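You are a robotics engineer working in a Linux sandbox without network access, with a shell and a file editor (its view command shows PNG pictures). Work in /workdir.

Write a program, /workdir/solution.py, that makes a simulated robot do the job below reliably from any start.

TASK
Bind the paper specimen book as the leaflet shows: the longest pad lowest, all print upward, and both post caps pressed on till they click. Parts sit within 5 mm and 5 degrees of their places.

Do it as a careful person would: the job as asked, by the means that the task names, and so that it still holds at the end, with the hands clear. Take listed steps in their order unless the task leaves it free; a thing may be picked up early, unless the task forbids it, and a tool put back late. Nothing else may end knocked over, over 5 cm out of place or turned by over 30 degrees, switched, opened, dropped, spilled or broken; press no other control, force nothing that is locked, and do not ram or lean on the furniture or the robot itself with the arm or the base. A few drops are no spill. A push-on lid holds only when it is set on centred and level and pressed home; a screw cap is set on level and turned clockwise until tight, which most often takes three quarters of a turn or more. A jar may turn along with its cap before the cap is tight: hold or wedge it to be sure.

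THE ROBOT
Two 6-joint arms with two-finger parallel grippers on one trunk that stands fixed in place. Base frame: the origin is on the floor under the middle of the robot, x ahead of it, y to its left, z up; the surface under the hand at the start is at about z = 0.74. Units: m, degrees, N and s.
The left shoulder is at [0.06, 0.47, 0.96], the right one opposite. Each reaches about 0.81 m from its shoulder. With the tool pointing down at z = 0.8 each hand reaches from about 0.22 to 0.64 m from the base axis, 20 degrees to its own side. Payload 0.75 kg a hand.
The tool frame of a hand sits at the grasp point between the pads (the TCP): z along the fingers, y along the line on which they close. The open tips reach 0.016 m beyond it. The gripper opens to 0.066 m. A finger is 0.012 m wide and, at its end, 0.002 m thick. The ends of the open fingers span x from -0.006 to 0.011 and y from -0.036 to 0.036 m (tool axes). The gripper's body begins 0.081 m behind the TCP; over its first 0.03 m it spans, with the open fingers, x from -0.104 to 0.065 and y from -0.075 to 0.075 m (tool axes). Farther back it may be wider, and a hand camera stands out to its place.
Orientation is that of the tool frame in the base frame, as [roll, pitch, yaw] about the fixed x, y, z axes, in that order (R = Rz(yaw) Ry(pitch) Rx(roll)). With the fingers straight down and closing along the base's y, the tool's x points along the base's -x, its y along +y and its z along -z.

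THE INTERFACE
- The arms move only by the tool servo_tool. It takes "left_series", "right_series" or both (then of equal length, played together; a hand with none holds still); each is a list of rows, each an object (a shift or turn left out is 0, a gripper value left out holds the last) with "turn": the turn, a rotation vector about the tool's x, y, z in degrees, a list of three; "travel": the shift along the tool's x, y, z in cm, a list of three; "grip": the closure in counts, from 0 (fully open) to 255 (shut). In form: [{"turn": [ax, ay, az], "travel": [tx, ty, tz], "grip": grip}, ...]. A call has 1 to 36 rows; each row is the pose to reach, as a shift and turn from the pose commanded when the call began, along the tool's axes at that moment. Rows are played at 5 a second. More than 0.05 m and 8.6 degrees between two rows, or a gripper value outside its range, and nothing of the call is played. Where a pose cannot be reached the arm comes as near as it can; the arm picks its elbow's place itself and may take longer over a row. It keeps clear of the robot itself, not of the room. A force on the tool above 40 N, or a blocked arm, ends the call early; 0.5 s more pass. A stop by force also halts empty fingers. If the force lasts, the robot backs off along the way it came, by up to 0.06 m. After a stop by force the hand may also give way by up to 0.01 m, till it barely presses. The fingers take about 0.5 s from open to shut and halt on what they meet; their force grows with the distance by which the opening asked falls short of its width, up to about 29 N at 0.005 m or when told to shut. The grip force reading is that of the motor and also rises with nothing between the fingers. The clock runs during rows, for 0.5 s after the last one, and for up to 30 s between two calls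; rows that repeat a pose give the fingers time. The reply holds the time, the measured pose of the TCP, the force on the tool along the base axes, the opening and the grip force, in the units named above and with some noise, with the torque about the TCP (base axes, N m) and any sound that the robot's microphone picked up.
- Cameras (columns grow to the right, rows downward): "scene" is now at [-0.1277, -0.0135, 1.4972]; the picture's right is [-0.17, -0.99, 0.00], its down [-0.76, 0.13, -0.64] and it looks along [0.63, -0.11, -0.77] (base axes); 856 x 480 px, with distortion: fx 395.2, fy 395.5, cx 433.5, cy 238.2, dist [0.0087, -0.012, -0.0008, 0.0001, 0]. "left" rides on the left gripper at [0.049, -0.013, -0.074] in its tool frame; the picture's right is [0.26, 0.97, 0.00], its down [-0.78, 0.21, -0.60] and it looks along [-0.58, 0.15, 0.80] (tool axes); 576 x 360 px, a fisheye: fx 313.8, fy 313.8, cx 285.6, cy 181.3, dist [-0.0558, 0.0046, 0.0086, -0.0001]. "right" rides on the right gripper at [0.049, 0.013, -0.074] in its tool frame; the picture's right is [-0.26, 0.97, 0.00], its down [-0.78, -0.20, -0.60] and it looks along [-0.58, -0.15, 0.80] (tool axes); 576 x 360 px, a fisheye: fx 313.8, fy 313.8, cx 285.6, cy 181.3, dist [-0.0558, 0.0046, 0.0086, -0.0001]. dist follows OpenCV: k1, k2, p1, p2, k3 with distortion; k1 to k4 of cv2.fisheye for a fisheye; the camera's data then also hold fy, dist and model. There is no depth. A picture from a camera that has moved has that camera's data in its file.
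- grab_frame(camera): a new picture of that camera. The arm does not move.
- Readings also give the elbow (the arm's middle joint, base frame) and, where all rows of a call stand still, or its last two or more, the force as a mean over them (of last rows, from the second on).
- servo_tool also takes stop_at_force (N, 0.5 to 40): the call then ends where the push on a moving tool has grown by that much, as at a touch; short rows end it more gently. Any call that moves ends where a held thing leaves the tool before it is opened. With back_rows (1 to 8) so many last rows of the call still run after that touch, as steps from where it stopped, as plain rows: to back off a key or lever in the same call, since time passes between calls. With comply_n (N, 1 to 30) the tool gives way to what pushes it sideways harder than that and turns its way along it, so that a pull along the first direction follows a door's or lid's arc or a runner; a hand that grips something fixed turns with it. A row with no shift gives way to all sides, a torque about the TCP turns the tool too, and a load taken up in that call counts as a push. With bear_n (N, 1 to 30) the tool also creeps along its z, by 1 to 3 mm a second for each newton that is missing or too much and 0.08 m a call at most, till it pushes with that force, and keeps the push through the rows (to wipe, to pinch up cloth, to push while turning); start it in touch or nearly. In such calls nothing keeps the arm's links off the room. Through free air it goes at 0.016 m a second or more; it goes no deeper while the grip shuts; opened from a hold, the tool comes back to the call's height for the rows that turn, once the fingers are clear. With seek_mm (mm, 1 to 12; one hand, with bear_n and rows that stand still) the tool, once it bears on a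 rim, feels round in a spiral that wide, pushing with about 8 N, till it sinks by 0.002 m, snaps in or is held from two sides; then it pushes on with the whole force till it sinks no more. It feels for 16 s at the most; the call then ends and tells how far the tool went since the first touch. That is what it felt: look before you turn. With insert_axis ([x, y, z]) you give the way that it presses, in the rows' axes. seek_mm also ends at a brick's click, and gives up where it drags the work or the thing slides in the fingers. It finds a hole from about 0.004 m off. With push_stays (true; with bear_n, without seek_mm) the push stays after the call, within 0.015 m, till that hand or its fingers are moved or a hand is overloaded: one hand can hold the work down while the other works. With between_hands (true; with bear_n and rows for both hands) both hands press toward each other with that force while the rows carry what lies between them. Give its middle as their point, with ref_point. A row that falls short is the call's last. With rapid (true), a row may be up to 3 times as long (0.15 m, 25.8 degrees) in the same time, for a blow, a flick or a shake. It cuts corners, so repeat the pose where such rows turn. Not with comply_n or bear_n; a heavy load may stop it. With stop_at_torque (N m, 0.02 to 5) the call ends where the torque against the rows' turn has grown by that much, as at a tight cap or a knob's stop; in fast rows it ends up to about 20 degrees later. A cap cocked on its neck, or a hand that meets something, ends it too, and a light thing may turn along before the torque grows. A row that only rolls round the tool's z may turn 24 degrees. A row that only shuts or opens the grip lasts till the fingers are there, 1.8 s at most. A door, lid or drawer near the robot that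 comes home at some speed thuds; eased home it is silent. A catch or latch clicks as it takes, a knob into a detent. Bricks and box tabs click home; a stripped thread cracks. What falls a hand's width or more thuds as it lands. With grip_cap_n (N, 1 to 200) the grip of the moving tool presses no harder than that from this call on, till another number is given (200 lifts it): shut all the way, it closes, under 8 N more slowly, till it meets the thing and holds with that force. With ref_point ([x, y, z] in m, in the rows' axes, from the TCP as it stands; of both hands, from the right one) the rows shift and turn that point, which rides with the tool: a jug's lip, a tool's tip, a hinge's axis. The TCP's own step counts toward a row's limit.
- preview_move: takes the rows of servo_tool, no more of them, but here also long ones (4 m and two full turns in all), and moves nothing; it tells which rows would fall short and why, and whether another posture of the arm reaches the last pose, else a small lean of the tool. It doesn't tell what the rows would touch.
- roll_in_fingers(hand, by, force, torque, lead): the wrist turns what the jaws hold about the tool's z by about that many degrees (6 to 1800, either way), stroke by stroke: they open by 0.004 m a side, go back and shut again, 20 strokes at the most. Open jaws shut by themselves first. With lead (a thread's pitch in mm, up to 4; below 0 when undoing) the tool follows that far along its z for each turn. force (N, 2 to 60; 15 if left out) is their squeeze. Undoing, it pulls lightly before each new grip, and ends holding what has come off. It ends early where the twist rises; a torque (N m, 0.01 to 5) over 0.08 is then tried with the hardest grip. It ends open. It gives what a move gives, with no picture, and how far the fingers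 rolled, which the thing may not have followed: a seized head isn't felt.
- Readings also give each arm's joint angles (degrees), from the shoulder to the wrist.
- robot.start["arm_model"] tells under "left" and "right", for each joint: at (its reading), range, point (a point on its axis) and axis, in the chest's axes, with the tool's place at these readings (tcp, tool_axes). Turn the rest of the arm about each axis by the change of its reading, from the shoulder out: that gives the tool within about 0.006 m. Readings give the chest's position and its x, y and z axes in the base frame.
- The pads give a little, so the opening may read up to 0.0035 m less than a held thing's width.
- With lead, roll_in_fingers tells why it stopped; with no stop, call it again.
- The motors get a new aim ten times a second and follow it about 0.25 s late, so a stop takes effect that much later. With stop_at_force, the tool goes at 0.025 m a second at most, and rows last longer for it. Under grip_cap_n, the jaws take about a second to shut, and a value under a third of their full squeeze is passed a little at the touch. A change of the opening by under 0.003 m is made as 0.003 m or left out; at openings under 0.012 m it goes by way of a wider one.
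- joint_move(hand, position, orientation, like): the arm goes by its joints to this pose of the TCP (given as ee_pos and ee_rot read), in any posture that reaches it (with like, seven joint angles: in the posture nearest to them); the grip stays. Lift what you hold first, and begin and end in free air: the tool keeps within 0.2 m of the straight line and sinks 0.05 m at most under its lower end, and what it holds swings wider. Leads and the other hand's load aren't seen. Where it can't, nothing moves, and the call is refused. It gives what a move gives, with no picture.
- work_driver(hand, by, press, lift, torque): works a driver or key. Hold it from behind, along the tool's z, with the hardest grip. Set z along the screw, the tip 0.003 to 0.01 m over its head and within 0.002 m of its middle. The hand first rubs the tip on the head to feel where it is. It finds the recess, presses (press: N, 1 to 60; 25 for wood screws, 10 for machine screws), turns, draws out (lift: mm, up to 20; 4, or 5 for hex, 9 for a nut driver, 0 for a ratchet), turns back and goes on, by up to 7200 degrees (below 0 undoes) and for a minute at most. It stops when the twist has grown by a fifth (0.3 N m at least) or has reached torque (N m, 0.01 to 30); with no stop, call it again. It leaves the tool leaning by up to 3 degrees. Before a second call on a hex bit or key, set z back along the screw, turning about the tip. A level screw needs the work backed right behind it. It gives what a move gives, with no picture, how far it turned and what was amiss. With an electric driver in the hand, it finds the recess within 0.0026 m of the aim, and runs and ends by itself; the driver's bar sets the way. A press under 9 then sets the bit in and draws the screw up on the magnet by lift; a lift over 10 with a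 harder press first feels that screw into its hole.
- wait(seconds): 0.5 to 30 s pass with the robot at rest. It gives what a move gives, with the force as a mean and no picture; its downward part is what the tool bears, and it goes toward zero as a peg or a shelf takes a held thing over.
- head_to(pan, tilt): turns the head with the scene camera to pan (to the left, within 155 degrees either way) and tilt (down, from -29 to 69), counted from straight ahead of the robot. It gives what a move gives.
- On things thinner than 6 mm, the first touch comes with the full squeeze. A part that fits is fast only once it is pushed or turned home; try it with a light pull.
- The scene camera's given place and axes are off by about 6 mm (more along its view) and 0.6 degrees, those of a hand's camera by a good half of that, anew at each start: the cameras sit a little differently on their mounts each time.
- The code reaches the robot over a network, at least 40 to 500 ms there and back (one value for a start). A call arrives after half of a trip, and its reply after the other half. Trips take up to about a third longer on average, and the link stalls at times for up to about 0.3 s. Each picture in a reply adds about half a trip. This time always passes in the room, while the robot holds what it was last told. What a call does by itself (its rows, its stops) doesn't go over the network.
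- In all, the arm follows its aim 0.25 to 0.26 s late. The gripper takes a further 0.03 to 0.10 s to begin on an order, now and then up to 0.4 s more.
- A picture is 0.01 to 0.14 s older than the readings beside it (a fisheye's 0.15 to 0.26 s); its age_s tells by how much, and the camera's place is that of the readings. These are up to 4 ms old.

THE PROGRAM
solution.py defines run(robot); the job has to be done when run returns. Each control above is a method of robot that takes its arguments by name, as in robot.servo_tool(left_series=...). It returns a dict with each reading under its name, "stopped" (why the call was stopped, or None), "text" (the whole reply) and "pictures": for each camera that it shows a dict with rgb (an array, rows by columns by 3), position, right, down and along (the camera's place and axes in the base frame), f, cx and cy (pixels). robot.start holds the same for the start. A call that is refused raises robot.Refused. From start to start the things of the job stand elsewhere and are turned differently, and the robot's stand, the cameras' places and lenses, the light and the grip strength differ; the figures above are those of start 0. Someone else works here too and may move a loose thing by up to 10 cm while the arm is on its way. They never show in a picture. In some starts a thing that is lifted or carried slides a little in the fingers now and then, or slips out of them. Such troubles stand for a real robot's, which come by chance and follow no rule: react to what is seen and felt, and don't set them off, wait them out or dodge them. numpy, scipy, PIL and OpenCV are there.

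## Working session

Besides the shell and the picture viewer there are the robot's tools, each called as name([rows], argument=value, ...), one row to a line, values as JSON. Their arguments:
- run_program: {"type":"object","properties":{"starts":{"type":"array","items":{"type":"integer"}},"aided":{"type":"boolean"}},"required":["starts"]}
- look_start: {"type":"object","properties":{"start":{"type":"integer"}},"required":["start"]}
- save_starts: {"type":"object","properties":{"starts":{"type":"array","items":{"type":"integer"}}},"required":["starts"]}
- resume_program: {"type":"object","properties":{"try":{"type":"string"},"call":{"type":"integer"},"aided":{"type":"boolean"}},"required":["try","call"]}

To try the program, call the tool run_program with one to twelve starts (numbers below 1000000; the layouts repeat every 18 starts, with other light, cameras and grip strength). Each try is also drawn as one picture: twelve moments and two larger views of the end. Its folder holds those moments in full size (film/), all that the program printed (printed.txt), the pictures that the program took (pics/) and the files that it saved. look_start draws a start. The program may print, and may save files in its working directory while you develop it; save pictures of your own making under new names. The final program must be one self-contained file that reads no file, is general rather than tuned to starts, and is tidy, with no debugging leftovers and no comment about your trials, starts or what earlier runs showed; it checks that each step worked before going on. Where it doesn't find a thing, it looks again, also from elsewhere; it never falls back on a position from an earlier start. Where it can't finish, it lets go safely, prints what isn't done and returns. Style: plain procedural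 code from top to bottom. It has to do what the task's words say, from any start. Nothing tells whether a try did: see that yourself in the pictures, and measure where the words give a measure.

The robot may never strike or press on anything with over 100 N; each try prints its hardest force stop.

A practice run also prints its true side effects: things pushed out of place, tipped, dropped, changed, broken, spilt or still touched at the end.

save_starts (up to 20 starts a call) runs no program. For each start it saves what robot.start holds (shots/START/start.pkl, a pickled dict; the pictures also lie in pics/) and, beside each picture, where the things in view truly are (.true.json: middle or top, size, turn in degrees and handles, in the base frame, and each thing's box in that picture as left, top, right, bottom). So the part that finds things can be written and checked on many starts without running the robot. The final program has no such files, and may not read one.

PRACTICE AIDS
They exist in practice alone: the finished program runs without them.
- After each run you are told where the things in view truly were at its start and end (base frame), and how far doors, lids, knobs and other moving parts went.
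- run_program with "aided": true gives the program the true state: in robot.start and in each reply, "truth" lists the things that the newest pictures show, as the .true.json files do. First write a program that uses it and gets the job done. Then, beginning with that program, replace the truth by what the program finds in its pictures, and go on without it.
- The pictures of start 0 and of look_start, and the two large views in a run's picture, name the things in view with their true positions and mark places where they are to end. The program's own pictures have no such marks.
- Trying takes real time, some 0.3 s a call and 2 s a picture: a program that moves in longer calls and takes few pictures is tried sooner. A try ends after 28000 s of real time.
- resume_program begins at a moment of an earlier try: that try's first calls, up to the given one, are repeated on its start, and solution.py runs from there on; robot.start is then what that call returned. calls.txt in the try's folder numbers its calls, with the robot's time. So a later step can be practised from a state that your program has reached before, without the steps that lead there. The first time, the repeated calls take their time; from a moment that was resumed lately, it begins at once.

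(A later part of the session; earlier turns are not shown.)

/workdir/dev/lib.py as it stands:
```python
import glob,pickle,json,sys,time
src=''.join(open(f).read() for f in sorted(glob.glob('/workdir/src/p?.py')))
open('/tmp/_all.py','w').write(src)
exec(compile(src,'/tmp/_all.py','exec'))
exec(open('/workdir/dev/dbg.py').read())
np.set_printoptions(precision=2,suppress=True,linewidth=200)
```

```bash
cd /workdir && cat src/p6.py; cat dev/dbg.py dev/hooks.py dev/rp.py dev/lg.sh dev/mk.sh
```

```text
# ---------------------------------------------------------------- handling the parts

def park(job, arm):
    """Take a hand out of the head camera's view."""
    if not arm.parked:
        T = pose((0.28, np.sign(arm.shoulder[1]) * 0.55, 1.05), pointing_down(0))
        if job.leaflet is None:
            move(job, arm, T, 0.03)
        else:
            travel(job, arm, T)
        reset_aim(job, arm)
        arm.parked = True


def go_to_lookout(job, arm, radius, inward, turn):
    """Hold the hand's camera high over the table, this many degrees towards the middle."""
    azimuth = -np.sign(arm.shoulder[1]) * inward * DEG
    spot = np.r_[arm.shoulder[:2] + radius * spin_about(2, azimuth)[:2, 0], 0.92]
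    travel(job, arm, pose(spot, pointing_down(azimuth * (1 - turn), -15 * DEG)))


def calibrate(job, arm):
    """Learn the errors of an arm from the parts, before it goes near to any."""
    matches = 0
    for radius, inward, turn in ((0.42, 35, 0), (0.44, 55, 2), (0.48, 45, 1), (0.4, 10, -3)):
        if matches < 8:
            go_to_lookout(job, arm, radius, inward, turn)
            matches += len(look(job, arm))
    if matches < 3:
        raise Setback(f"the {arm.name} hand's camera makes out no parts")
    arm.calibrated = True


def search(job, part):
    """Look for a part with the hands' cameras."""
    for arm in job.arms:
        for radius, inward in ((0.45, 55), (0.52, 30), (0.45, 0), (0.33, 35)):
            go_to_lookout(job, arm, radius, inward, 0)
            view = take_picture(job, arm.camera)
            sort_colours(view)
            if part is job.board:
                find_book(job, view)
            else:
                find_parts(job, view, [part])
            if part.known:
                return
        park(job, arm)
    raise Setback(f"the {part.name} is nowhere to be seen")


def allow_slip(job, arm, shift):
    """The held part may have slid between the fingers, and turned about the line through them."""
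    frame = inv(where(arm.held, job.x)) @ where(arm, job.x) @ pose(FINGERTIPS - (0, 0, 3 * MM))
    loosen(job, arm.held, shift * spread([1, 0.2, 1], [0.45, 3, 0.45]), frame)


def tool_for(job, arm, T):
    """The tool pose that puts the held part at T."""
    return T @ inv(where(arm.held, job.x)) @ where(arm, job.x)


def rise(job, arm, height):
    now = where(arm, job.x)
    move(job, arm, lifted(job, arm, now, now[2, 3] + height), 0.01)


def reach_for(job, arm, part, grip):
    """Look a part over on the way down, and stop with the fingertips just above their place."""
    shown = job.top if part.bound else part
    part.tries[arm.name, grip.key] += 1
    travel(job, arm, raised(where(part, job.x) @ grip.tool, HOVER))
    try:
        look(job, arm, shown)
    except Setback:
        part.known = False
        raise
    move(job, arm, raised(where(part, job.x) @ grip.tool, 0.022))
    fit = look(job, arm, shown)[shown]
    if grip.use == "bind" and part.kind != "bar" and support(fit, HOLE) < 0.2:
        assume(job, part, where(part, job.x) @ end_for_end(part), LYING)
        raise Setback(f"the {part.name} lies the other way round")
    tool = where(part, job.x) @ grip.tool
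    follow(job, arm, readings_for(job, arm, np.array(
        [raised(tool, height * MM) for height in (18, 16, 13, 10, 8, 6)])))


def take(job, arm, part, grip):
    """Grip a part and lift it. A cap shows its distance poorly, so the table is felt first."""
    reach_for(job, arm, part, grip)
    tool = where(part, job.x) @ grip.tool
    land(job, arm, tool, FINGERTIPS, 1.5 * MM, 10 * MM * (part.kind == "cap"))
    if part.kind == "cap":
        note_touch(job, arm, FINGER_POINTS, part.anchor[2, 3])
        dip(job, arm, FINGERTIPS, apply(tool, FINGERTIPS)[2])
    set_opening(job, arm, 0)
    if abs(arm.opening - grip.width + 1 * MM) > 3 * MM:
        raise Setback(f"the fingers missed the {part.name}")
    origin, tool = where(part, job.x), where(arm, job.x)
    arm.held, arm.hold = part, Record(origin=origin, tool=inv(origin) @ tool, opening=arm.opening)
    if part.kind == "cover" and origin[2, 3] > TABLE + REST_HEIGHT / 2:
        assume(job, job.rest, origin, LYING)
    alike = flat(0, 0, 0, grip.turn * (grip.use == "bind"))
    if part.kind == "cap":
        between = pose((*apply(tool, FINGERTIPS)[:2], origin[2, 3]), origin[:3, :3])
        assume(job, part, between @ alike, spread([1.5, 0.3, 0.3], 0.5), arm)
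    else:
        assume(job, part, origin @ alike, spread([1.5, 1.5, 0.5], [0.5, 0.5, 1.5]), arm)
    rise(job, arm, 0.03)


def let_go(job, arm, opening=FULL_OPENING):
    part, arm.held = arm.held, None
    assume(job, part, where(part, job.x), LYING)
    set_opening(job, arm, opening)


def put_down(job, arm, T):
    part, tool = arm.held, T @ arm.hold.tool
    travel(job, arm, raised(tool, 0.03))
    move(job, arm, raised(tool, 0.006), 0.006)
    land(job, arm, tool, FINGERTIPS, 3 * MM, 2 * MM)
    let_go(job, arm)
    assume(job, part, T, LYING)
    rise(job, arm, 0.04)


def drag(job, arm, part, grip, T):
    """Press two fingertips on a part and slide it over the table."""
    reach_for(job, arm, part, grip)
    set_opening(job, arm, 0.012 if part.kind == "bar" else 0.028)
    press = raised(where(part, job.x) @ grip.tool, -6 * MM)
    move(job, arm, press, 0.003)
    poses = line(arm, press, raised(T @ grip.tool, -6 * MM), 0.006)
    follow(job, arm, readings_for(job, arm, np.array(poses)))
    assume(job, part, T, LYING)
    rise(job, arm, 0.04)
    set_opening(job, arm, FULL_OPENING)


# ---------------------------------------------------------------- binding

def in_book(job, part):
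    return inv(where(job.board, job.x)) @ where(part, job.x)


def over_posts(job, arm, height, back=0.0):
    return tool_for(job, arm, where(job.board, job.x) @ pose((back, arm.held.side, height)))


def look_at_both(job, arm, looseness, *wanted):
    """See how the held part and the book now stand to each other."""
    allow_slip(job, arm, looseness * (0.15 if arm.held.kind == "cap" else 1))
    loosen(job, job.board, spread([1, 1, 0], [0, 0, 1]) * looseness)
    look(job, arm, arm.held, *wanted)
    if tilt_of(inv(where(arm, job.x) @ pose(R=pointing_down(0)))
               @ where(arm.held, job.x)) > 16 * DEG:
        raise Setback(f"the {arm.held.name} has slipped in the fingers")


def enter_posts(job, arm):
    """Get the held part's holes over the tips of the posts. After misses, aim a little aside."""
    part = arm.held
    travel(job, arm, over_posts(job, arm, POST_TOP + 0.02, 0.012))
    for aside in ((0, 0), (0, 0), (0.8, 0), (-0.8, 0), (0, 0.8), (0, -0.8), (1.5, 0), (-1.5, 0)):
        offset = pose(where(job.board, job.x)[:3, :2] @ aside * MM)
        look_at_both(job, arm, 2, job.top)
        come_down(job, arm, offset @ over_posts(job, arm, POST_TOP))
        look_at_both(job, arm, 0.2)
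        holes = (inv(where(arm, job.x)) @ where(part, job.x))[:3, 3]
        land(job, arm, offset @ over_posts(job, arm, POST_TOP), holes, 0.4 * MM, 4.5 * MM)
        look_at_both(job, arm, 1)
        if in_book(job, part)[2, 3] < POST_TOP - 2.3 * MM:
            return
        if part.kind == "cap":
            allow_slip(job, arm, 1)
            note_touch(job, part, [(0, 0, 0)], TABLE + POST_TOP)
        rise(job, arm, 0.012)
        move(job, arm, over_posts(job, arm, POST_TOP + 0.02, 0.012))
    raise Setback(f"the {part.name} does not go on the posts")


def add_to_book(job, arm, opening):
    part = arm.held
    let_go(job, arm, opening)
    part.bound = True
    assume(job, part, where(job.board, job.x) @ pose((0, part.side, part.seat)),
           spread([0.2, 0.2, 0.2], [0.1, 0.1, 0.7]), job.board)


def thread(job, arm):
    """Lower the held layer down the posts on to the book, and let go of it."""
    part = arm.held
    enter_posts(job, arm)
    tips = apply(inv(where(part, job.x)) @ where(arm, job.x), FINGERTIPS)
    height = part.seat + max(0, 0.5 * MM - tips[2])
    for _ in range(3):
        move(job, arm, over_posts(job, arm, height), 0.004)
        if in_book(job, part)[2, 3] < height + 2.5 * MM:
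            break
    else:
        raise Setback(f"the {part.name} sticks on the posts")
    add_to_book(job, arm, FULL_OPENING)
    job.top.rim, part.rim = layer_rim(job.top, posts=False), layer_rim(part, posts=True)
    job.top = part
    rise(job, arm, POST_TOP + 0.02 - part.seat)
    loosen(job, job.board, spread([1.5, 1.5, 0], [0, 0, 1.5]))
    loosen(job, part, spread([0, 0, 2], [1, 2, 1]))
    look(job, arm, part)
    T = in_book(job, part)
    part.home = abs(T[2, 3] - part.seat) < 2.5 * MM and tilt_of(T) < 3 * DEG
    if not part.home:
        raise Setback(f"the {part.name} does not lie flat")


def bear_down(job, arm, cap):
    """Press ever harder, until the cap clicks."""
    for force in (15, 22, 30):
        if not cap.home:
            send(job, arm, [arm.aim] * 9, bear_n=force)
            cap.home = job.clicks > cap.clicks_before


def fit_cap(job, arm):
    """Set the held cap on its post and press it on."""
    cap = arm.held
    cap.clicks_before = job.clicks
    enter_posts(job, arm)
    try:
        bear_down(job, arm, cap)
    finally:
        add_to_book(job, arm, 0.03)
    rise(job, arm, 0.04)
    reset_aim(job, arm)
    set_opening(job, arm, FULL_OPENING)


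def push_cap(job, arm, cap):
    """Press a cap that sits on its post from above, with the fingers shut."""
    tool = pose((0, cap.side, cap.seat + CAP_HEIGHT), pointing_down(0)) @ pose(-FINGERTIPS)
    travel(job, arm, raised(where(job.board, job.x) @ tool, 0.03))
    loosen(job, job.board, spread([4, 4, 0], [0, 0, 3]))
    look(job, arm, job.top, cap)
    set_opening(job, arm, 0)
    come_down(job, arm, raised(where(job.board, job.x) @ tool, 2 * MM))
    land(job, arm, raised(where(job.board, job.x) @ tool, 2 * MM), FINGERTIPS, 1 * MM, 4 * MM)
    bear_down(job, arm, cap)
    rise(job, arm, 0.04)
    reset_aim(job, arm)
    set_opening(job, arm, FULL_OPENING)
    if not cap.home:
        raise Setback(f"the {cap.name} does not click")


# ---------------------------------------------------------------- the job

def recover(job, arm):
    """Put back what a hand holds, open it and lift it."""
    try:
        if arm.held and arm.opening > arm.hold.opening - 4 * MM:
            rise(job, arm, max(0.02, TABLE + POST_TOP + 0.02 - where(arm.held, job.x)[2, 3]))
            reset_aim(job, arm)
            put_down(job, arm, arm.hold.origin)
    except Setback as setback:
        print("While putting back:", setback)
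    if arm.held:
        part = arm.held
        let_go(job, arm)
        part.known = False
    if not arm.parked:
        set_opening(job, arm, FULL_OPENING)
        rise(job, arm, 0.06)
        reset_aim(job, arm)


def next_step(job):
    for arm in job.arms:
        park(job, arm)
    survey(job)
    for arm in job.arms:
        if not arm.calibrated:
            return calibrate(job, arm)
    due = next(part for part in job.parts if not part.home)
    for part in (job.board, due):
        if not part.known:
            search(job, part)
            for arm in job.arms:
                park(job, arm)
    if due.bound and due.kind == "cap" and binders(job):
        return push_cap(job, binders(job)[0], due)
    part, arm, grip, place = plan_step(job)
    if grip.use == "drag":
        return drag(job, arm, part, grip, place)
    take(job, arm, part, grip)
    if grip.use == "carry":
        put_down(job, arm, place)
        part.tries.clear()
    elif part.kind == "cap":
        fit_cap(job, arm)
    else:
        thread(job, arm)


def run(robot):
    job = new_job(robot)
    robot.head_to(pan=0, tilt=50)
    setbacks = 0
    for _ in range(80):
        if all(part.home for part in job.parts) or setbacks > 6:
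            break
        try:
            next_step(job)
        except Setback as setback:
            print("Setback:", setback)
            setbacks += 1
            for arm in job.arms:
                recover(job, arm)
    for arm in job.arms:
        park(job, arm)
    missing = [part.name for part in job.parts if not part.home]
    print("Not in place: " + ", ".join(missing) if missing else "The book is bound.")
TRUE_NAME={'back board':'back board','front cover':'front cover','spine bar':'spine bar',**{c+' pad':c+' paper pad' for c in 'green pink blue yellow orange white'.split()}}
def true_poses(job,things):
    out={}
    for part in job.parts:
        c=[t for t in things if t['name']==TRUE_NAME.get(part.name,'post cap')]
        if part.kind=='cap':
            if part.known: c=sorted(c,key=lambda t:norm(np.array(t['centre'])-where(part,job.x)[:3,3]))
            else: c=c[part.name[0]=='s':]
        if c:
            t=c[0]; T=flat(*t['centre'][:2],t['foot_top_z'][0],t['yaw']*DEG); out[part.name]=T@pose((-(part.low[0]+part.high[0])/2,0,0))
    return out
def drawn(job,view,finds=(),s=2):
    im=cv2.resize(view.picture['rgb'][...,::-1],None,fx=s,fy=s,interpolation=cv2.INTER_CUBIC); eye=where(view.camera,job.x)
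    px=lambda u:tuple(np.round(np.clip((u+.5)*s-.5,-99,9999)).astype(int))
    for b in [p for p in job.parts if p.known]+([view.camera.parent.fingers] if view.camera.parent and view.camera.parent.grip==0 else []):
        g=predict_edges(view,job.x,b)
        for u in g.pixels[visible_edges(job,view,job.x,b,g)]: cv2.circle(im,px(u),1,(0,0,255),-1)
    cs,_=cv2.findContours(cv2.resize(np.uint8(view.clear<.5),None,fx=s,fy=s),cv2.RETR_LIST,cv2.CHAIN_APPROX_SIMPLE); cv2.drawContours(im,cs,-1,(255,0,255),1)
    for f in finds:
        for u in f.pixels[f.good]: cv2.circle(im,px(u),1,(0,255,0),-1)
    return im

# ======== dev hooks
import pickle, zlib, time, traceback, os
np.set_printoptions(precision=2,suppress=True,linewidth=220)
LOG=open('log.txt','w'); ST=Record(n=0,clock=0,truth=None,depth=0,fits=[],view=None,replies=[]); SNAP=open('snap.pkl','wb')
def log(*a): print(f'[{ST.n:3d} {ST.clock:6.1f}]','  '*ST.depth,*a,file=LOG,flush=True)
def six(T): return np.round(as_six(T)/spread(1,1),1)
def xyy(T): return f'({T[0,3]:.3f},{T[1,3]:.3f},{T[2,3]:.4f},{yaw_of(T)/DEG:.0f})'
class Proxy:
    def __init__(s,r): s.r=r; s.start=r.start; s.Refused=r.Refused
    def __getattr__(s,name):
        def call(**k):
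            ST.n+=1
            try: r=getattr(s.r,name)(**k)
            except s.Refused as e: log('REFUSED',name,e); raise
            ST.clock=r.get('clock',ST.clock)
            if r.get('truth') is not None and name=='grab_frame': ST.truth=r['truth']
            ST.replies.append((ST.n,name,k,{a:b for a,b in r.items() if a!='pictures'}))
            t=r.get('text',''); extra=[l for l in t.split('\n') if l.strip() and not l.startswith(('left','right','clock','chest','head pan','stops so'))]
            if any(w in t.lower() for w in ('heard','click','thud','sound','short','stopp','slid','left the','crack','block')): log('TEXT',' | '.join(extra)[:300])
            return r
        return call
import io
class Pk(pickle.Pickler):
    def reducer_override(s,o): return (SimpleNamespace,(),o.__dict__) if type(o) is Record else NotImplemented
def dumps(o): b=io.BytesIO(); Pk(b).dump(o); return b.getvalue()
def snapshot(job,tag,**more):
    d={k:v for k,v in vars(job).items() if k!='robot'}
    pickle.dump((ST.n,tag,more,zlib.compress(dumps(d),1)),SNAP); SNAP.flush()
def short(a):
    if isinstance(a,Record): return getattr(a,'name',None) or str(tuple(round(float(k),3) if isinstance(k,float) else k for k in getattr(a,'key',())))
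    if isinstance(a,np.ndarray) and a.shape==(4,4): return xyy(a)
    return str(round(a,4) if isinstance(a,float) else a)[:30]
def traced(name,after=None):
    f=globals()[name]
    def g(job,*a,**k):
        log(name,*[short(v) for v in a]); ST.depth+=1; t=time.process_time()
        try:
            r=f(job,*a,**k)
            if after: after(job,r,*a,**k)
            return r
        except Setback as e:
            if not hasattr(e,'said'): e.said=1; log('SETBACK',e)
            raise
        finally: ST.depth-=1
    globals()[name]=g
def truth_of(job,part):
    ts=[t for t in ST.truth or [] if t['name']==TRUE_NAME.get(part.name,'post cap')]
    if not ts: return ''
    T=where(part,job.x); c=apply(T,(part.low+part.high)/2); t=min(ts,key=lambda t:norm(np.array(t['centre'])[:2]-c[:2]))
    d=(c-t['centre'])/MM
    if part.kind=='board': d[2]=(T[2,3]-t['foot_top_z'][0])/MM
    return f" err{np.round(d,1)} yaw{(yaw_of(T)/DEG-t['yaw']+180)%360-180:.0f} ttilt{t['tilt']}"
_tp=take_picture
def take_picture(job,camera):
    snapshot(job,'pic',camera=camera.parent.name if camera.parent else 'scene')
    ST.view=_tp(job,camera); ST.fits=[]; return ST.view
_mb=match_body
def match_body(job,view,body):
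    f=_mb(job,view,body); ST.fits.append((body,f)); return f
_look=look
def look(job,arm,*wanted):
    try: return _look(job,arm,*wanted)
    finally:
        cv2.imwrite(f'd{ST.n:03d}.jpg',drawn(job,ST.view,[f for _,f in ST.fits if f],1.5),[1,85])
        log('look',' '.join(('*' if b in wanted else '')+b.name.split()[0][:5]+':'+('--' if f is None else '/'.join('.' if np.isnan(support(f,k)) else f'{support(f,k)*9.49:.0f}' for k in (SIDE,END,HOLE,POST))) for b,f in ST.fits),
            *[truth_of(job,p) for p in wanted])
        if arm.held:
            g=inv(where(arm,job.x)@pose(FINGERTIPS,pointing_down(0)))@where(arm.held,job.x)
            log('     held',six(g),'in book',six(in_book(job,arm.held)) if norm(in_book(job,arm.held)[:3,3])<.13 else '')
_send=send
def send(job,arm,aims,**o):
    try: _send(job,arm,aims,**o)
    finally:
        if VERBOSE or o or abs(arm.reply[arm.name+'_contact_force'][2])>10: log('  .',len(aims),xyy(where(arm,job.x)@pose(FINGERTIPS)),'F',arm.reply[arm.name+'_contact_force'],'op',arm.opening,o or '')
VERBOSE=False
def after_survey(job,r):
    cv2.imwrite(f'd{ST.n:03d}.jpg',drawn(job,ST.view,[],1.5),[1,85])
    log('found',' '.join(p.name.split()[0][:5]+(':?' if not p.known else truth_of(job,p).split(' ttilt')[0].replace(' err','')) for p in job.parts if not p.bound or p is job.board))
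def after_land(job,r,arm,T,spot,within,beyond=0): log('landed',np.round((apply(where(arm,job.x),spot)-apply(T,spot))/MM,1),'rot',six(inv(T)@where(arm,job.x))[3:],'F',arm.reply[arm.name+'_contact_force'])
def after_open(job,r,arm,o): log('opening',arm.opening,arm.reply[arm.name+'_finger_force'])
def after_plan(job,r): log('PLAN',*[short(v) for v in r])
def after_cal(job,r,arm): log('cal',job.x[arm.slot[:9]]/DEG,np.sqrt(np.diag(job.P)[arm.slot[:9]])/DEG)
for n,a in dict(survey=after_survey,plan_step=after_plan,calibrate=after_cal,search=None,take=None,put_down=None,drag=None,thread=None,fit_cap=None,push_cap=None,recover=None,land=after_land,set_opening=after_open,come_down=None,reach_for=None).items(): traced(n,a)
_run=run
def run(robot):
    try: _run(Proxy(robot))
    except Exception: log(traceback.format_exc()); raise
    finally: log('END cpu',round(time.process_time())); pickle.dump(ST.replies,open('replies.pkl','wb'))
exec(open('/workdir/dev/lib.py').read())
import zlib,io,os
class Up(pickle.Unpickler):
    def find_class(s,m,n): return Record if n=='SimpleNamespace' else super().find_class(m,n)
class Run:
    def __init__(s,k):
        s.dir=glob.glob(f'/workdir/runs/{int(k):03d}_*')[0]; s.snap={}; f=open(s.dir+'/snap.pkl','rb')
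        files=[p for p in sorted(glob.glob(s.dir+'/pics/*.png'),key=lambda p:int(os.path.basename(p).split('_')[0])) if not os.path.basename(p).startswith('000_')]
        try: s.replies={n:(name,k,r) for n,name,k,r in pickle.load(open(s.dir+'/replies.pkl','rb'))}
        except Exception: s.replies={}
        for p in files:
            try: n,tag,more,z=pickle.load(f)
            except EOFError: break
            assert more['camera'] in p,(p,more); s.snap[n+1]=(more['camera'],z,p)
    def picture(s,n):
        p=s.snap[n][2]; d=json.load(open(p[:-3]+'json')); d['rgb']=cv2.imread(p)[...,::-1].copy(); return d
    def truth(s,n): return s.replies[n][2].get('truth')
    def job(s,n):
        """job just before picture n; its robot returns that picture"""
        job=Record(**Up(io.BytesIO(zlib.decompress(s.snap[n][1]))).load()); pic=s.picture(n); cam=s.snap[n][0]
        job.robot=Record(grab_frame=lambda camera:{'pictures':{cam:pic}})
        return job,(job.head if cam=='scene' else [a for a in job.arms if a.name==cam][0].camera)
def six(T): return np.round(as_six(T)/spread(1,1),1)
class Fake:
    """replays the recorded replies, loosely following the order of calls"""
    class Refused(Exception): pass
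    def __init__(s,run,n): s.run=run; s.n=n-1; s.last=None
    def grab_frame(s,camera):
        s.n=min(k for k in s.run.snap if k>s.n); assert s.run.snap[s.n][0]==camera,(s.n,camera)
        s.last=s.run.replies[s.n][2]; return {**s.last,'pictures':{camera:s.run.picture(s.n)}}
    def servo_tool(s,**k):
        shut=[v for a,v in k.items() if 'series' in a][0][0]['grip']
        grip=lambda n:[v for a,v in s.run.replies[n][1].items() if 'series' in a][0][0]['grip']
        n=s.n+1
        while n in s.run.replies and s.run.replies[n][0]!='grab_frame':
            if s.run.replies[n][0]=='servo_tool' and grip(n)==shut: 
                if s.run.replies[s.n][0]=='servo_tool' and grip(s.n)==shut and n>s.n+1: break
                s.n=n; break
            if s.run.replies[n][0]=='servo_tool' and s.run.replies[s.n][0]=='servo_tool' and grip(s.n)==shut: break
            n+=1
        return s.run.replies[s.n][2]
    def joint_move(s,**k):
        if s.run.replies[s.n+1][0]=='joint_move': s.n+=1
        return s.run.replies[s.n][2]
def err_of(job,part,truth):
    ts=[t for t in truth or [] if t['name']==TRUE_NAME.get(part.name,'post cap')]
    if not ts: return None
    T=where(part,job.x); c=apply(T,(part.low+part.high)/2); t=min(ts,key=lambda t:norm(np.array(t['centre'])[:2]-c[:2]))
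    return (c-t['centre'])/MM
#!/bin/bash
# lg.sh rundir from to : log lines between call numbers
awk -v a=$2 -v b=$3 '{n=substr($0,2,index($0," ")>2&&substr($0,5,1)!=" "?4:3)+0; if(n>=a&&n<=b) print}' runs/$1/log.txt | grep -vE "set_opening|reach_for|plan_step|\] +(land|come_down|survey)( |$)" | sed -E 's/^\[ *([0-9]+) +[0-9.]+\] +/\1 /; s/  +/ /g' | cut -c1-${4:-170}
#!/bin/bash
# mk.sh [extra files]: solution with dev hooks
cd /workdir; cat src/p?.py dev/dbg.py dev/hooks.py "$@" > solution.py; python -m py_compile solution.py && echo ok
```

```bash
cd /workdir && ls runs | tail -8; wc -l runs/016_*/log.txt; cat runs/016_start9/printed.txt; dev/lg.sh 016_start9 150 420 150 | grep -v "^[0-9]* opening" | head -230
```

```text
012_start5
013_start0
014_start0
015_start0
016_start1
016_start3
016_start6
016_start9
   444 runs/016_start1/log.txt
   260 runs/016_start3/log.txt
   328 runs/016_start6/log.txt
   448 runs/016_start9/log.txt
  1480 total
Setback: the fingers missed the orange pad
Setback: the first cap does not click
Setback: the left arm was stopped: stopped in row 9 (left hand): the force on the tool passed its limit at 40 N (the readings are from after the stop); the commanded pose is now the measured one
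Setback: the first cap does not click
Setback: the first cap does not click
Setback: the left arm was stopped: stopped in row 5 (left hand): the force on the tool passed its limit at 40 N (the readings are from after the stop); the commanded pose is now the measured one
Setback: the spine bar is not where it was
Not in place: first cap, second cap
150 look *yello:9/9/9/. *blue:8/9/./9 spine:./9/./. err[0.5 8.3 0.3] yaw0 ttilt0 err[0.4 8.1 1.1] yaw0 ttilt0
150 held [-9.1 0.1 -0.4 -0.1 1. 0.6] in book [12. 1.6 89.9 0.2 0.9 -0.1]
152 look *yello:9/8/9/. blue:9/9/./. white:9/././. err[0.7 8.6 0.6] yaw1 ttilt1
152 held [-9.1 0.1 -0.4 -0.1 1. 0.6] in book [ 0.1 2.1 76.8 0.8 0.6 -0.2]
156 landed [-0.4 0.3 -4. ] rot [0.2 0.3 0.2] F [-8.9, 4.3, -1.6]
157 look *yello:9/7/9/. blue:9/9/./. white:9/././. err[1.1 8.3 1.2] yaw1 ttilt0
157 held [-9.1 0.1 -0.4 -0.3 0.8 0.6] in book [ 0.5 -0.1 66.1 -0.2 0.2 -0.2]
161 look finge:9/././. *yello:9/9/./9 white:9/9/./. spine:./9/./. err[ 0.8 8.4 -0.2] yaw1 ttilt0
164 found back[0.9 9.4 0.3] yaw0 orang[-5. 4.2 -0. ] yaw0 white[1.5 5.1 0. ] yaw1 front[-1.2 6.9 -0.4] yaw1 spine[ 3.2 5.4 -0.2] yaw-180 first[ 0.3 10
164 PLAN orange pad left ('bind', 0.006, 0, 0) None
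164 take left orange pad ('bind', 0.006, 0, 0)
166 look finge:9/././. *orang:9/8/9/. front:9/9/./. err[-4.3 6. 0. ] yaw0 ttilt0
168 look finge:8/././. *orang:9/9/9/. front:8/8/./. err[-4.9 5.2 -0. ] yaw0 ttilt0
171 . 6 (0.307,0.458,0.7488,99) F [-9.7, 0.0, 24.6] op 0.0659 
172 . 6 (0.307,0.458,0.7487,99) F [-2.1, 0.0, 24.4] op 0.0659 
172 landed [ 7.4 -1.3 7.2] rot [-0.3 -0.2 0.3] F [-2.1, 0.0, 24.4]
173 . 5 (0.307,0.458,0.7484,99) F [-6.3, -0.4, 21.7] op 0.0 
173 SETBACK the fingers missed the orange pad
173 recover left
175 . 9 (0.308,0.458,0.8081,99) F [-1.3, -0.2, -10.7] op 0.0659 
176 recover right
179 found back[0.4 9.4 0.2] yaw0 orang[-4. 7.2 0. ] yaw2 white[1. 5.4 0. ] yaw1 front[-3.3 7. 3.8] yaw2 spine[ 2.7 5.6 -0.2] yaw-180 first[-0.3 10.6 0
179 PLAN orange pad left ('bind', 0.006, 0, 0) None
179 take left orange pad ('bind', 0.006, 0, 0)
181 look finge:9/././. *orang:9/9/9/. front:9/9/./. err[-5.2 6.1 0. ] yaw1 ttilt0
183 look finge:9/././. *orang:9/9/9/. front:7/8/./. err[-5.4 5.4 -0. ] yaw1 ttilt0
187 landed [ 1.3 0.3 -0.1] rot [0.5 0.3 0.3] F [-5.2, 0.3, -0.9]
189 thread left
191 look *orang:9/8/9/. *yello:9/9/./8 err[-0. 8.5 0.1] yaw1 ttilt0 err[ 0.4 8.1 -0.5] yaw1 ttilt0
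191 held [-6.2 0.3 -0.8 0.1 0. -0.5] in book [12.4 2. 92.6 0.1 0.8 -1.3]
193 look *orang:9/7/9/. yello:9/9/./. white:9/././. err[0.5 8.8 0.7] yaw1 ttilt1
193 held [-6.1 0.2 -0.8 0. -0.9 -0.6] in book [-0.7 1.6 75.7 0.6 -0.7 0.2]
195 landed [-0.7 -0.4 -4.5] rot [ 0.4 -1.2 -0.2] F [7.2, -3.5, -0.3]
196 look *orang:9/7/9/. yello:9/9/./. white:9/7/./. err[-0.2 8.8 0.7] yaw1 ttilt1
196 held [-6.1 0.2 -0.8 -0.1 -0.9 -0.6] in book [ 0.6 0.7 65.4 -0.4 -1.2 0.3]
200 look finge:9/././. *orang:9/8/./8 white:9/9/./. err[-1.1 9.5 1.2] yaw1 ttilt0
203 found back[-19.7 -3.3 0. ] yaw-1 white[-0.4 6.1 -0. ] yaw1 front[-3.1 10.2 5.2] yaw0 spine[ 2.4 5.8 -0.2] yaw-180 first[-0.6 10.8 0. ] yaw-177 sec
203 PLAN white pad left ('bind', 0.004, 0, 0) None
203 take left white pad ('bind', 0.004, 0, 0)
205 look finge:9/././. *white:9/9/9/. orang:8/9/./. front:9/9/./. spine:9/9/./. green:-- err[-0.3 7. 0.1] yaw1 ttilt0
207 look finge:9/././. *white:9/9/9/. blue:8/9/./. green:-- front:9/9/./. back:-- err[-0.2 7.1 0.1] yaw1 ttilt0
211 landed [ 0.3 -0.8 -0.6] rot [ 0.1 0.3 -0.2] F [-1.0, 1.9, -0.8]
213 thread left
216 look *white:9/9/9/. *orang:9/4/./3 spine:./9/./. err[-0.8 7.7 0.4] yaw1 ttilt1 err[-13.8 -1.8 0.4] yaw1 ttilt0
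216 held [-4.3 0.2 -0.9 0. -0.5 0.3] in book [16.3 -1.3 91.2 0.1 -0.4 -0.2]
218 look *white:9/9/9/. orang:7/5/./. err[-1.7 7.5 0.4] yaw1 ttilt1
218 held [-4.3 0.2 -0.9 -0. -0.5 0.3] in book [-0. 1.4 75.6 0.8 0.2 -0.6]
220 landed [-0.8 0.6 -4.1] rot [ 0.2 -0.2 0.7] F [-7.4, 4.3, -2.9]
221 look *white:9/9/9/. orang:5/5/./. err[-1.3 7.9 0.8] yaw1 ttilt0
221 held [-4.3 0.2 -0.9 -0. -0.5 0.3] in book [ 0.1 -0.9 65.7 -0.1 -0.2 -1.1]
225 look finge:9/././. *white:8/9/./6 yello:-- err[-1.3 8.8 -1. ] yaw1 ttilt0
228 found back[-12.9 -2.3 -0. ] yaw1 front[-1.9 8.7 -0.4] yaw1 spine[ 1.4 0.7 -0.2] yaw-180 first[-0.6 10.6 0. ] yaw-177 secon[1.2 6.6 0. ] yaw-161
228 PLAN front cover left ('bind', 0.004, 0, 0) None
228 take left front cover ('bind', 0.004, 0, 0)
230 look finge:9/././. *front:9/9/9/. white:9/9/./. orang:-- yello:-- spine:./8/./. err[-2.3 6.6 -0.4] yaw0 ttilt0
232 look finge:9/././. *front:9/9/9/. err[-2.2 6.6 -0.3] yaw0 ttilt0
235 landed [-1.8 0. 0.1] rot [ 0.9 0.4 -0.1] F [-3.4, 2.9, -2.7]
237 thread left
239 look *front:9/9/9/. *white:9/9/./6 err[-0.2 8.3 0.4] yaw1 ttilt1 err[-0.9 8.9 -0.6] yaw1 ttilt0
239 held [-4.9 0.2 3. 1.4 -0. 0.8] in book [11. -0.8 91.2 0.3 0.5 0.8]
241 look *front:9/9/9/. white:9/9/./. blue:-- pink:-- err[-0.3 8.3 1.3] yaw0 ttilt1
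241 held [-5. 0.2 3.2 1.2 -0. 0.8] in book [-0.1 1.7 74.1 0.6 0.4 0.3]
245 landed [-0. -0.1 -4.8] rot [ 0.5 0.1 -0.5] F [7.4, -3.5, -2.0]
246 look *front:9/9/8/. white:./7/./. blue:-- yello:-- orang:-- err[-0.2 8.2 1.2] yaw1 ttilt0
246 held [-5. 0.1 3.1 1.6 0.2 0.9] in book [-0.3 -0.1 64.9 -0. 0.3 0.7]
250 look finge:9/././. *front:9/9/./5 orang:-- yello:-- err[-1.3 8.2 0.3] yaw1 ttilt0
253 found back[-13.1 -3.2 -0. ] yaw1 spine[ 0.1 1. -0.2] yaw180 first[-0.6 10.7 0. ] yaw-177 secon[1.2 6.7 0. ] yaw-161
253 PLAN spine bar right ('carry', 0.0, 180, 0) (0.306,-0.015,0.7400,-3)
253 take right spine bar ('carry', 0.0, 180, 0)
256 look finge:9/././. *spine:9/9/9/. err[ 2. 1.3 -0.2] yaw-179 ttilt0
258 look finge:9/././. *spine:9/9/9/. err[ 2.3 2. -0.2] yaw-179 ttilt0
261 landed [-0.9 -0.6 -0.1] rot [-0.1 -0.2 -0.3] F [-2.1, -3.8, -0.5]
263 put_down right (0.306,-0.015,0.7400,-3)
267 landed [-1.8 -1.9 0.3] rot [-0.7 -0.3 0.2] F [-1.6, -3.2, -0.5]
273 found back[-12.7 -2.6 -0. ] yaw1 spine[2.8 4.2 0. ] yaw-180 first[ 0. 11.3 0. ] yaw-177 secon[2. 7.3 0. ] yaw-161
273 PLAN spine bar left ('bind', 0, 180, 0) None
273 take left spine bar ('bind', 0, 180, 0)
276 look finge:9/././. *spine:9/9/9/. err[ 4.1 6. -0. ] yaw-179 ttilt0
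278 look finge:9/././. *spine:7/9/9/. err[ 4.1 6. -0. ] yaw-179 ttilt0
282 landed [-0.6 0.7 -0.3] rot [ 1.1 -0.3 0.1] F [4.3, -9.2, -2.0]
284 thread left
286 look *spine:./9/9/. *front:9/9/./7 err[-0.6 9.7 0.5] yaw1 ttilt0 err[-0.6 9. 0.5] yaw1 ttilt0
286 held [-0.6 0.4 -1.2 0.7 1.4 0.1] in book [12. -0.1 90.5 -0.3 1.2 0.4]
288 look *spine:./9/9/. front:9/9/./. white:6/6/./. orang:-- blue:-- err[-0.2 9.5 -0.7] yaw1 ttilt1
288 held [-0.6 0.3 -1.2 0.6 1.5 0. ] in book [-0.9 1. 74.3 0.7 0.4 0.1]
290 landed [-1.6 0.4 -4.5] rot [ 0.5 -0. -0.1] F [-9.0, 5.5, -2.8]
291 look *spine:./9/9/. front:9/8/./. white:-- green:-- blue:-- err[-0.1 9.3 -0.8] yaw1 ttilt1
291 held [-0.6 0.3 -1.1 0.5 1.4 0.1] in book [ 0.8 -1.3 65.2 -0.4 -0.1 0.1]
295 look finge:9/././. *spine:9/9/./. front:9/9/./. orang:-- yello:-- blue:-- err[-0.9 9.8 -0.6] yaw1 ttilt0
298 found back[-13.3 -2.6 -0. ] yaw1 first[2.7 7.4 0. ] yaw-167 secon[-1.5 9.4 0. ] yaw172
298 PLAN first cap right ('carry', 0.0, 330, 0) (0.289,-0.013,0.7400,-9)
298 take right first cap ('carry', 0.0, 330, 0)
300 look finge:9/././. *first:7/././. err[2.8 4.5 0. ] yaw-167 ttilt0
302 look finge:9/././. *first:9/././. err[2.2 4.5 0. ] yaw-166 ttilt0
306 landed [-1. -1.4 -1.7] rot [0.3 0.1 0.1] F [-6.4, -4.6, 5.4]
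309 put_down right (0.289,-0.013,0.7400,-9)
313 landed [-2. -0.7 0.6] rot [ 0.5 0. -0.1] F [-3.8, -7.7, 1.2]
318 found back[-13.1 -2.3 -0. ] yaw1 first[-1.7 6.8 0. ] yaw-6 secon[-1.2 6.9 0. ] yaw-164
318 PLAN first cap left ('carry', 0.0, 300, -18) (0.396,0.044,0.7400,120)
318 take left first cap ('carry', 0.0, 300, -18)
320 look finge:9/././. *first:7/././. green:-- err[ 3.1 7.9 -0. ] yaw-6 ttilt0
322 look finge:9/././. *first:9/././. err[ 2.7 7.9 -0. ] yaw-6 ttilt0
326 landed [ 0.2 0.5 -1.7] rot [-0.1 -0.7 0.2] F [-2.6, 1.8, 3.3]
329 put_down left (0.396,0.044,0.7400,120)
333 landed [-1.8 -1.7 1.5] rot [-1.1 0. 0. ] F [-9.2, 10.0, 0.7]
338 found back[-13.2 -2.5 -0. ] yaw1 first[2.8 8.1 0. ] yaw-4 secon[-1.1 6.8 0. ] yaw-164
338 PLAN first cap left ('bind', 0, 60, 0) None
338 take left first cap ('bind', 0, 60, 0)
341 look finge:9/././. *first:9/././. err[3.5 7.5 0. ] yaw-4 ttilt0
343 look finge:9/././. *first:9/././. err[ 3.5 7.5 -0. ] yaw-4 ttilt0
347 landed [-1. 1.5 -2.3] rot [ 1. -0.6 0.6] F [-9.3, 13.2, 2.6]
350 fit_cap left
352 look *first:9/././. *spine:9/9/./. err[-0.5 9.3 1.1] yaw56 ttilt0 err[-0.8 9.4 -0.8] yaw1 ttilt0
352 held [ 0.4 0.2 -5.3 0.8 0.7 0.5] in book [ 11.6 -18.6 91.1 -0.1 0.1 -0.3]
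354 look *first:9/././. spine:9/7/./. err[-0.5 9.5 0.5] yaw55 ttilt1
354 held [ 0.4 0.3 -5.3 0.7 0.7 0.5] in book [ -1.5 -14.9 75.5 0.9 0.2 0.3]
364 landed [-2. 0.9 -4.1] rot [ 0.6 -0.4 -0.2] F [10.7, -5.1, 0.2]
365 look *first:9/././. spine:9/9/./. err[-0.4 10. -0.3] yaw55 ttilt1
365 held [ 0.4 0.3 -5.2 0.7 0.6 0.5] in book [ -1.7 -19.2 65.7 -0.4 -0.5 -0. ]
366 . 9 (0.545,0.241,0.8070,42) F [-6.6, 3.0, 18.0] op 0.017 {'bear_n': 15}
367 . 9 (0.549,0.239,0.8060,42) F [-5.9, 3.3, 24.1] op 0.017 {'bear_n': 22}
368 . 9 (0.552,0.238,0.8022,42) F [-11.6, 6.6, 35.5] op 0.017 {'bear_n': 30}
369 TEXT 
375 found back[-17.3 -4. -0. ] yaw2 secon[-1.1 6.7 0. ] yaw-164
375 push_cap left first cap
377 look finge:9/././. *spine:9/9/./. *first:8/././. front:-- orang:-- yello:-- err[-1. 9.2 -0.9] yaw0 ttilt0 err[-4.4 12.4 0.7] yaw55 ttilt0
381 landed [-0.9 0.9 -1.8] rot [ 0.8 0.3 -0.2] F [-11.9, 7.0, -1.8]
382 . 9 (0.550,0.240,0.8145,43) F [1.4, -1.0, 17.4] op 0.0 {'bear_n': 15}
383 . 9 (0.553,0.238,0.8140,43) F [-0.6, -0.4, 24.1] op 0.0 {'bear_n': 22}
384 . 9 (0.558,0.235,0.8135,43) F [-8.6, 3.4, 33.7] op 0.0 {'bear_n': 30}
387 SETBACK the first cap does not click
387 recover left
390 recover right
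393 found back[-15.5 -1.3 0. ] yaw4 secon[ 68.6 -64.5 -63. ] yaw-174
393 push_cap left first cap
395 look finge:9/././. *spine:-- *first:7/././. front:-- *spine:9/9/./. err[-0.9 8.8 -0.9] yaw1 ttilt0 err[-4.2 11.2 0.7] yaw54 ttilt0
399 landed [ 0.5 0.5 -1.8] rot [ 0.3 -0.1 0. ] F [-1.4, -0.1, -0.4]
400 . 9 (0.562,0.231,0.8147,42) F [-3.4, 1.0, 17.4] op 0.0 {'bear_n': 15}
401 . 9 (0.566,0.229,0.8143,42) F [-4.0, 1.4, 23.8] op 0.0 {'bear_n': 22}
402 TEXT stopped in row 9 (left hand): the force on the tool passed its limit at 40 N (the readings are from after the stop); the commanded pose is no
402 . 9 (0.572,0.225,0.8159,42) F [2.3, -1.5, 1.0] op 0.0 {'bear_n': 30}
402 SETBACK the left arm was stopped: stopped in row 9 (left hand): the force on the tool passed its limit at 40 N (the readings are from after the st
402 recover left
405 recover right
408 found back[-9. -9.1 0. ] yaw4 secon[-1.2 5.8 0. ] yaw-156
408 push_cap left first cap
410 look finge:9/././. *spine:9/8/./. *first:6/././. front:-- err[ 0.1 8.4 -0.8] yaw1 ttilt0 err[-6.9 12.1 0.7] yaw53 ttilt0
414 landed [-0.9 0.5 -2.4] rot [ 0.6 -0.1 0.1] F [-10.2, 4.9, -2.8]
415 . 9 (0.555,0.243,0.8142,41) F [-3.8, 1.2, 17.5] op 0.0 {'bear_n': 15}
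416 . 9 (0.559,0.241,0.8139,41) F [-6.2, 3.4, 23.3] op 0.0 {'bear_n': 22}
417 . 9 (0.564,0.238,0.8131,41) F [-13.4, 5.9, 33.6] op 0.0 {'bear_n': 30}
420 SETBACK the first cap does not click
420 recover left
```

```bash
cd /workdir && python - <<'E'
import re
s=open('dev/rp.py').read()
s=s.replace("s.dir=glob.glob(f'/workdir/runs/{int(k):03d}_*')[0];","k=str(k); s.dir=glob.glob(f'/workdir/runs/{int(k.split(\":\")[0]):03d}_'+('start'+k.split(':')[1] if ':' in k else '*'))[0];")
open('dev/rp.py','w').write(s)
E
cat dev/lib.py dev/mont.py dev/crop.py dev/c4.py dev/c5.py dev/ed.py; python dev/mont.py v.png 2 0.8 runs/016_start9/d168.jpg runs/016_start9/d203.jpg runs/016_start9/d216.jpg runs/016_start9/d225.jpg
```

```text
import glob,pickle,json,sys,time
src=''.join(open(f).read() for f in sorted(glob.glob('/workdir/src/p?.py')))
open('/tmp/_all.py','w').write(src)
exec(compile(src,'/tmp/_all.py','exec'))
exec(open('/workdir/dev/dbg.py').read())
np.set_printoptions(precision=2,suppress=True,linewidth=200)
import sys,cv2,numpy as np
# usage: mont.py out cols scale files...
out,cols,sc=sys.argv[1],int(sys.argv[2]),float(sys.argv[3])
ims=[]
for f in sys.argv[4:]:
    im=cv2.imread(f); im=cv2.resize(im,None,fx=sc,fy=sc,interpolation=cv2.INTER_CUBIC if sc>1 else cv2.INTER_AREA)
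    cv2.putText(im,f.split('/')[-1],(4,14),0,0.5,(0,255,255),1); ims.append(im)
H=max(i.shape[0] for i in ims);W=max(i.shape[1] for i in ims)
ims=[cv2.copyMakeBorder(i,0,H-i.shape[0],0,W-i.shape[1],0) for i in ims]
while len(ims)%cols: ims.append(np.zeros_like(ims[0]))
cv2.imwrite(out,np.vstack([np.hstack(ims[i:i+cols]) for i in range(0,len(ims),cols)]))
exec(open('/workdir/dev/rp.py').read())
# crop.py run n... : re-match and show the area round the fingertips
r=Run(sys.argv[1]); ims=[]; S=3
_mb=match_body; F=[]
def match_body(job,view,body): f=_mb(job,view,body); F.append((body,f)); return f
for n in map(int,sys.argv[2:]):
    job,cam=r.job(n); arm=cam.parent; F.clear(); v=take_picture(job,cam)
    if arm.held:
        for p in (arm.held,job.top): match_body(job,v,p)
        print(n,six(in_book(job,arm.held)),[(b.name,f and [round(support(f,k),1) for k in range(5)]) for b,f in F])
    im=drawn(job,v,[f for _,f in F if f],S)[30*S:230*S,170*S:410*S]; cv2.putText(im,str(n),(5,20),0,.7,(0,0,255),2); ims.append(im)
while len(ims)%2: ims.append(ims[0]*0)
cv2.imwrite('/workdir/v.png',np.vstack([np.hstack(ims[i:i+2]) for i in range(0,len(ims),2)]))
exec(open('/workdir/dev/rp.py').read())
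r=Run(sys.argv[1]); n=int(sys.argv[2])
job,cam=r.job(n); v=take_picture(job,cam); print('table',v.table)
for i in map(int,sys.argv[3:]):
    p=job.parts[i]; f=fit_body(job,v,p)
    print(p.name,'top',rim_colours(job,v,job.x,p)[::40].round(), 'usual',v.table+p.shade if p.shade else '')
    if f: print([round(float(support(f,k)),2) for k in range(5)],'asked',[int((f.asked&(p.rim.kind==k)).sum()) for k in range(5)],'maha',(f.x-job.x)@np.linalg.solve(job.P,f.x-job.x),'moved',six(inv(where(p,job.x))@where(p,f.x)))
exec(open('/workdir/dev/rp.py').read())
# re-match the wanted parts of all looks in a run
import re
r=Run(sys.argv[1]); L=open(r.dir+'/log.txt').read().split('\n')
bad=0; rows=[]
for l in L:
    m=re.match(r'\[ *(\d+) .*look .*\*',l)
    if not m: continue
    n=int(m.group(1)); job,cam=r.job(n); arm=cam.parent
    for p in job.parts: p.rim=cap_rim() if p.kind=='cap' else layer_rim(p,p is job.top)
    names=list(dict.fromkeys(re.findall(r'\*(\w+):',l))); W=[[p for p in job.parts if p.name.startswith(k)][0] for k in names]
    v=take_picture(job,cam)
    if arm.grip==0: match_body(job,v,arm.fingers)
    F=[match_body(job,v,p) for p in W]; t=r.truth(n)
    s=' '.join(p.name[:5]+':'+('--' if f is None else '/'.join('.' if np.isnan(support(f,k)) else f'{support(f,k)*9.49:.0f}' for k in (SIDE,END,HOLE,POST))) for p,f in zip(W,F))
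    if len(W)>1:
        b=six(in_book(job,arm.held)); e=err_of(job,W[0],t)-err_of(job,W[1],t)*[1,1,W[1] is not job.board] if t and err_of(job,W[1],t) is not None else ''
        if b[2]<67.5 or None in F: print(n,s,'book',b,'rel',np.round(e,1))
    elif None in F or support(F[0],END)<.7 or (t and norm(err_of(job,W[0],t))>8): print(n,s,err_of(job,W[0],t))
def edit(path,*pairs):
    s=open(path).read()
    for a,b in pairs:
        assert s.count(a)==1,(path,a,s.count(a)); s=s.replace(a,b)
    open(path,'w').write(s)
def between(path,a,b,new):
    s=open(path).read(); i=s.index(a); j=s.index(b,i) if b else len(s); open(path,'w').write(s[:i]+new+s[j:])
```

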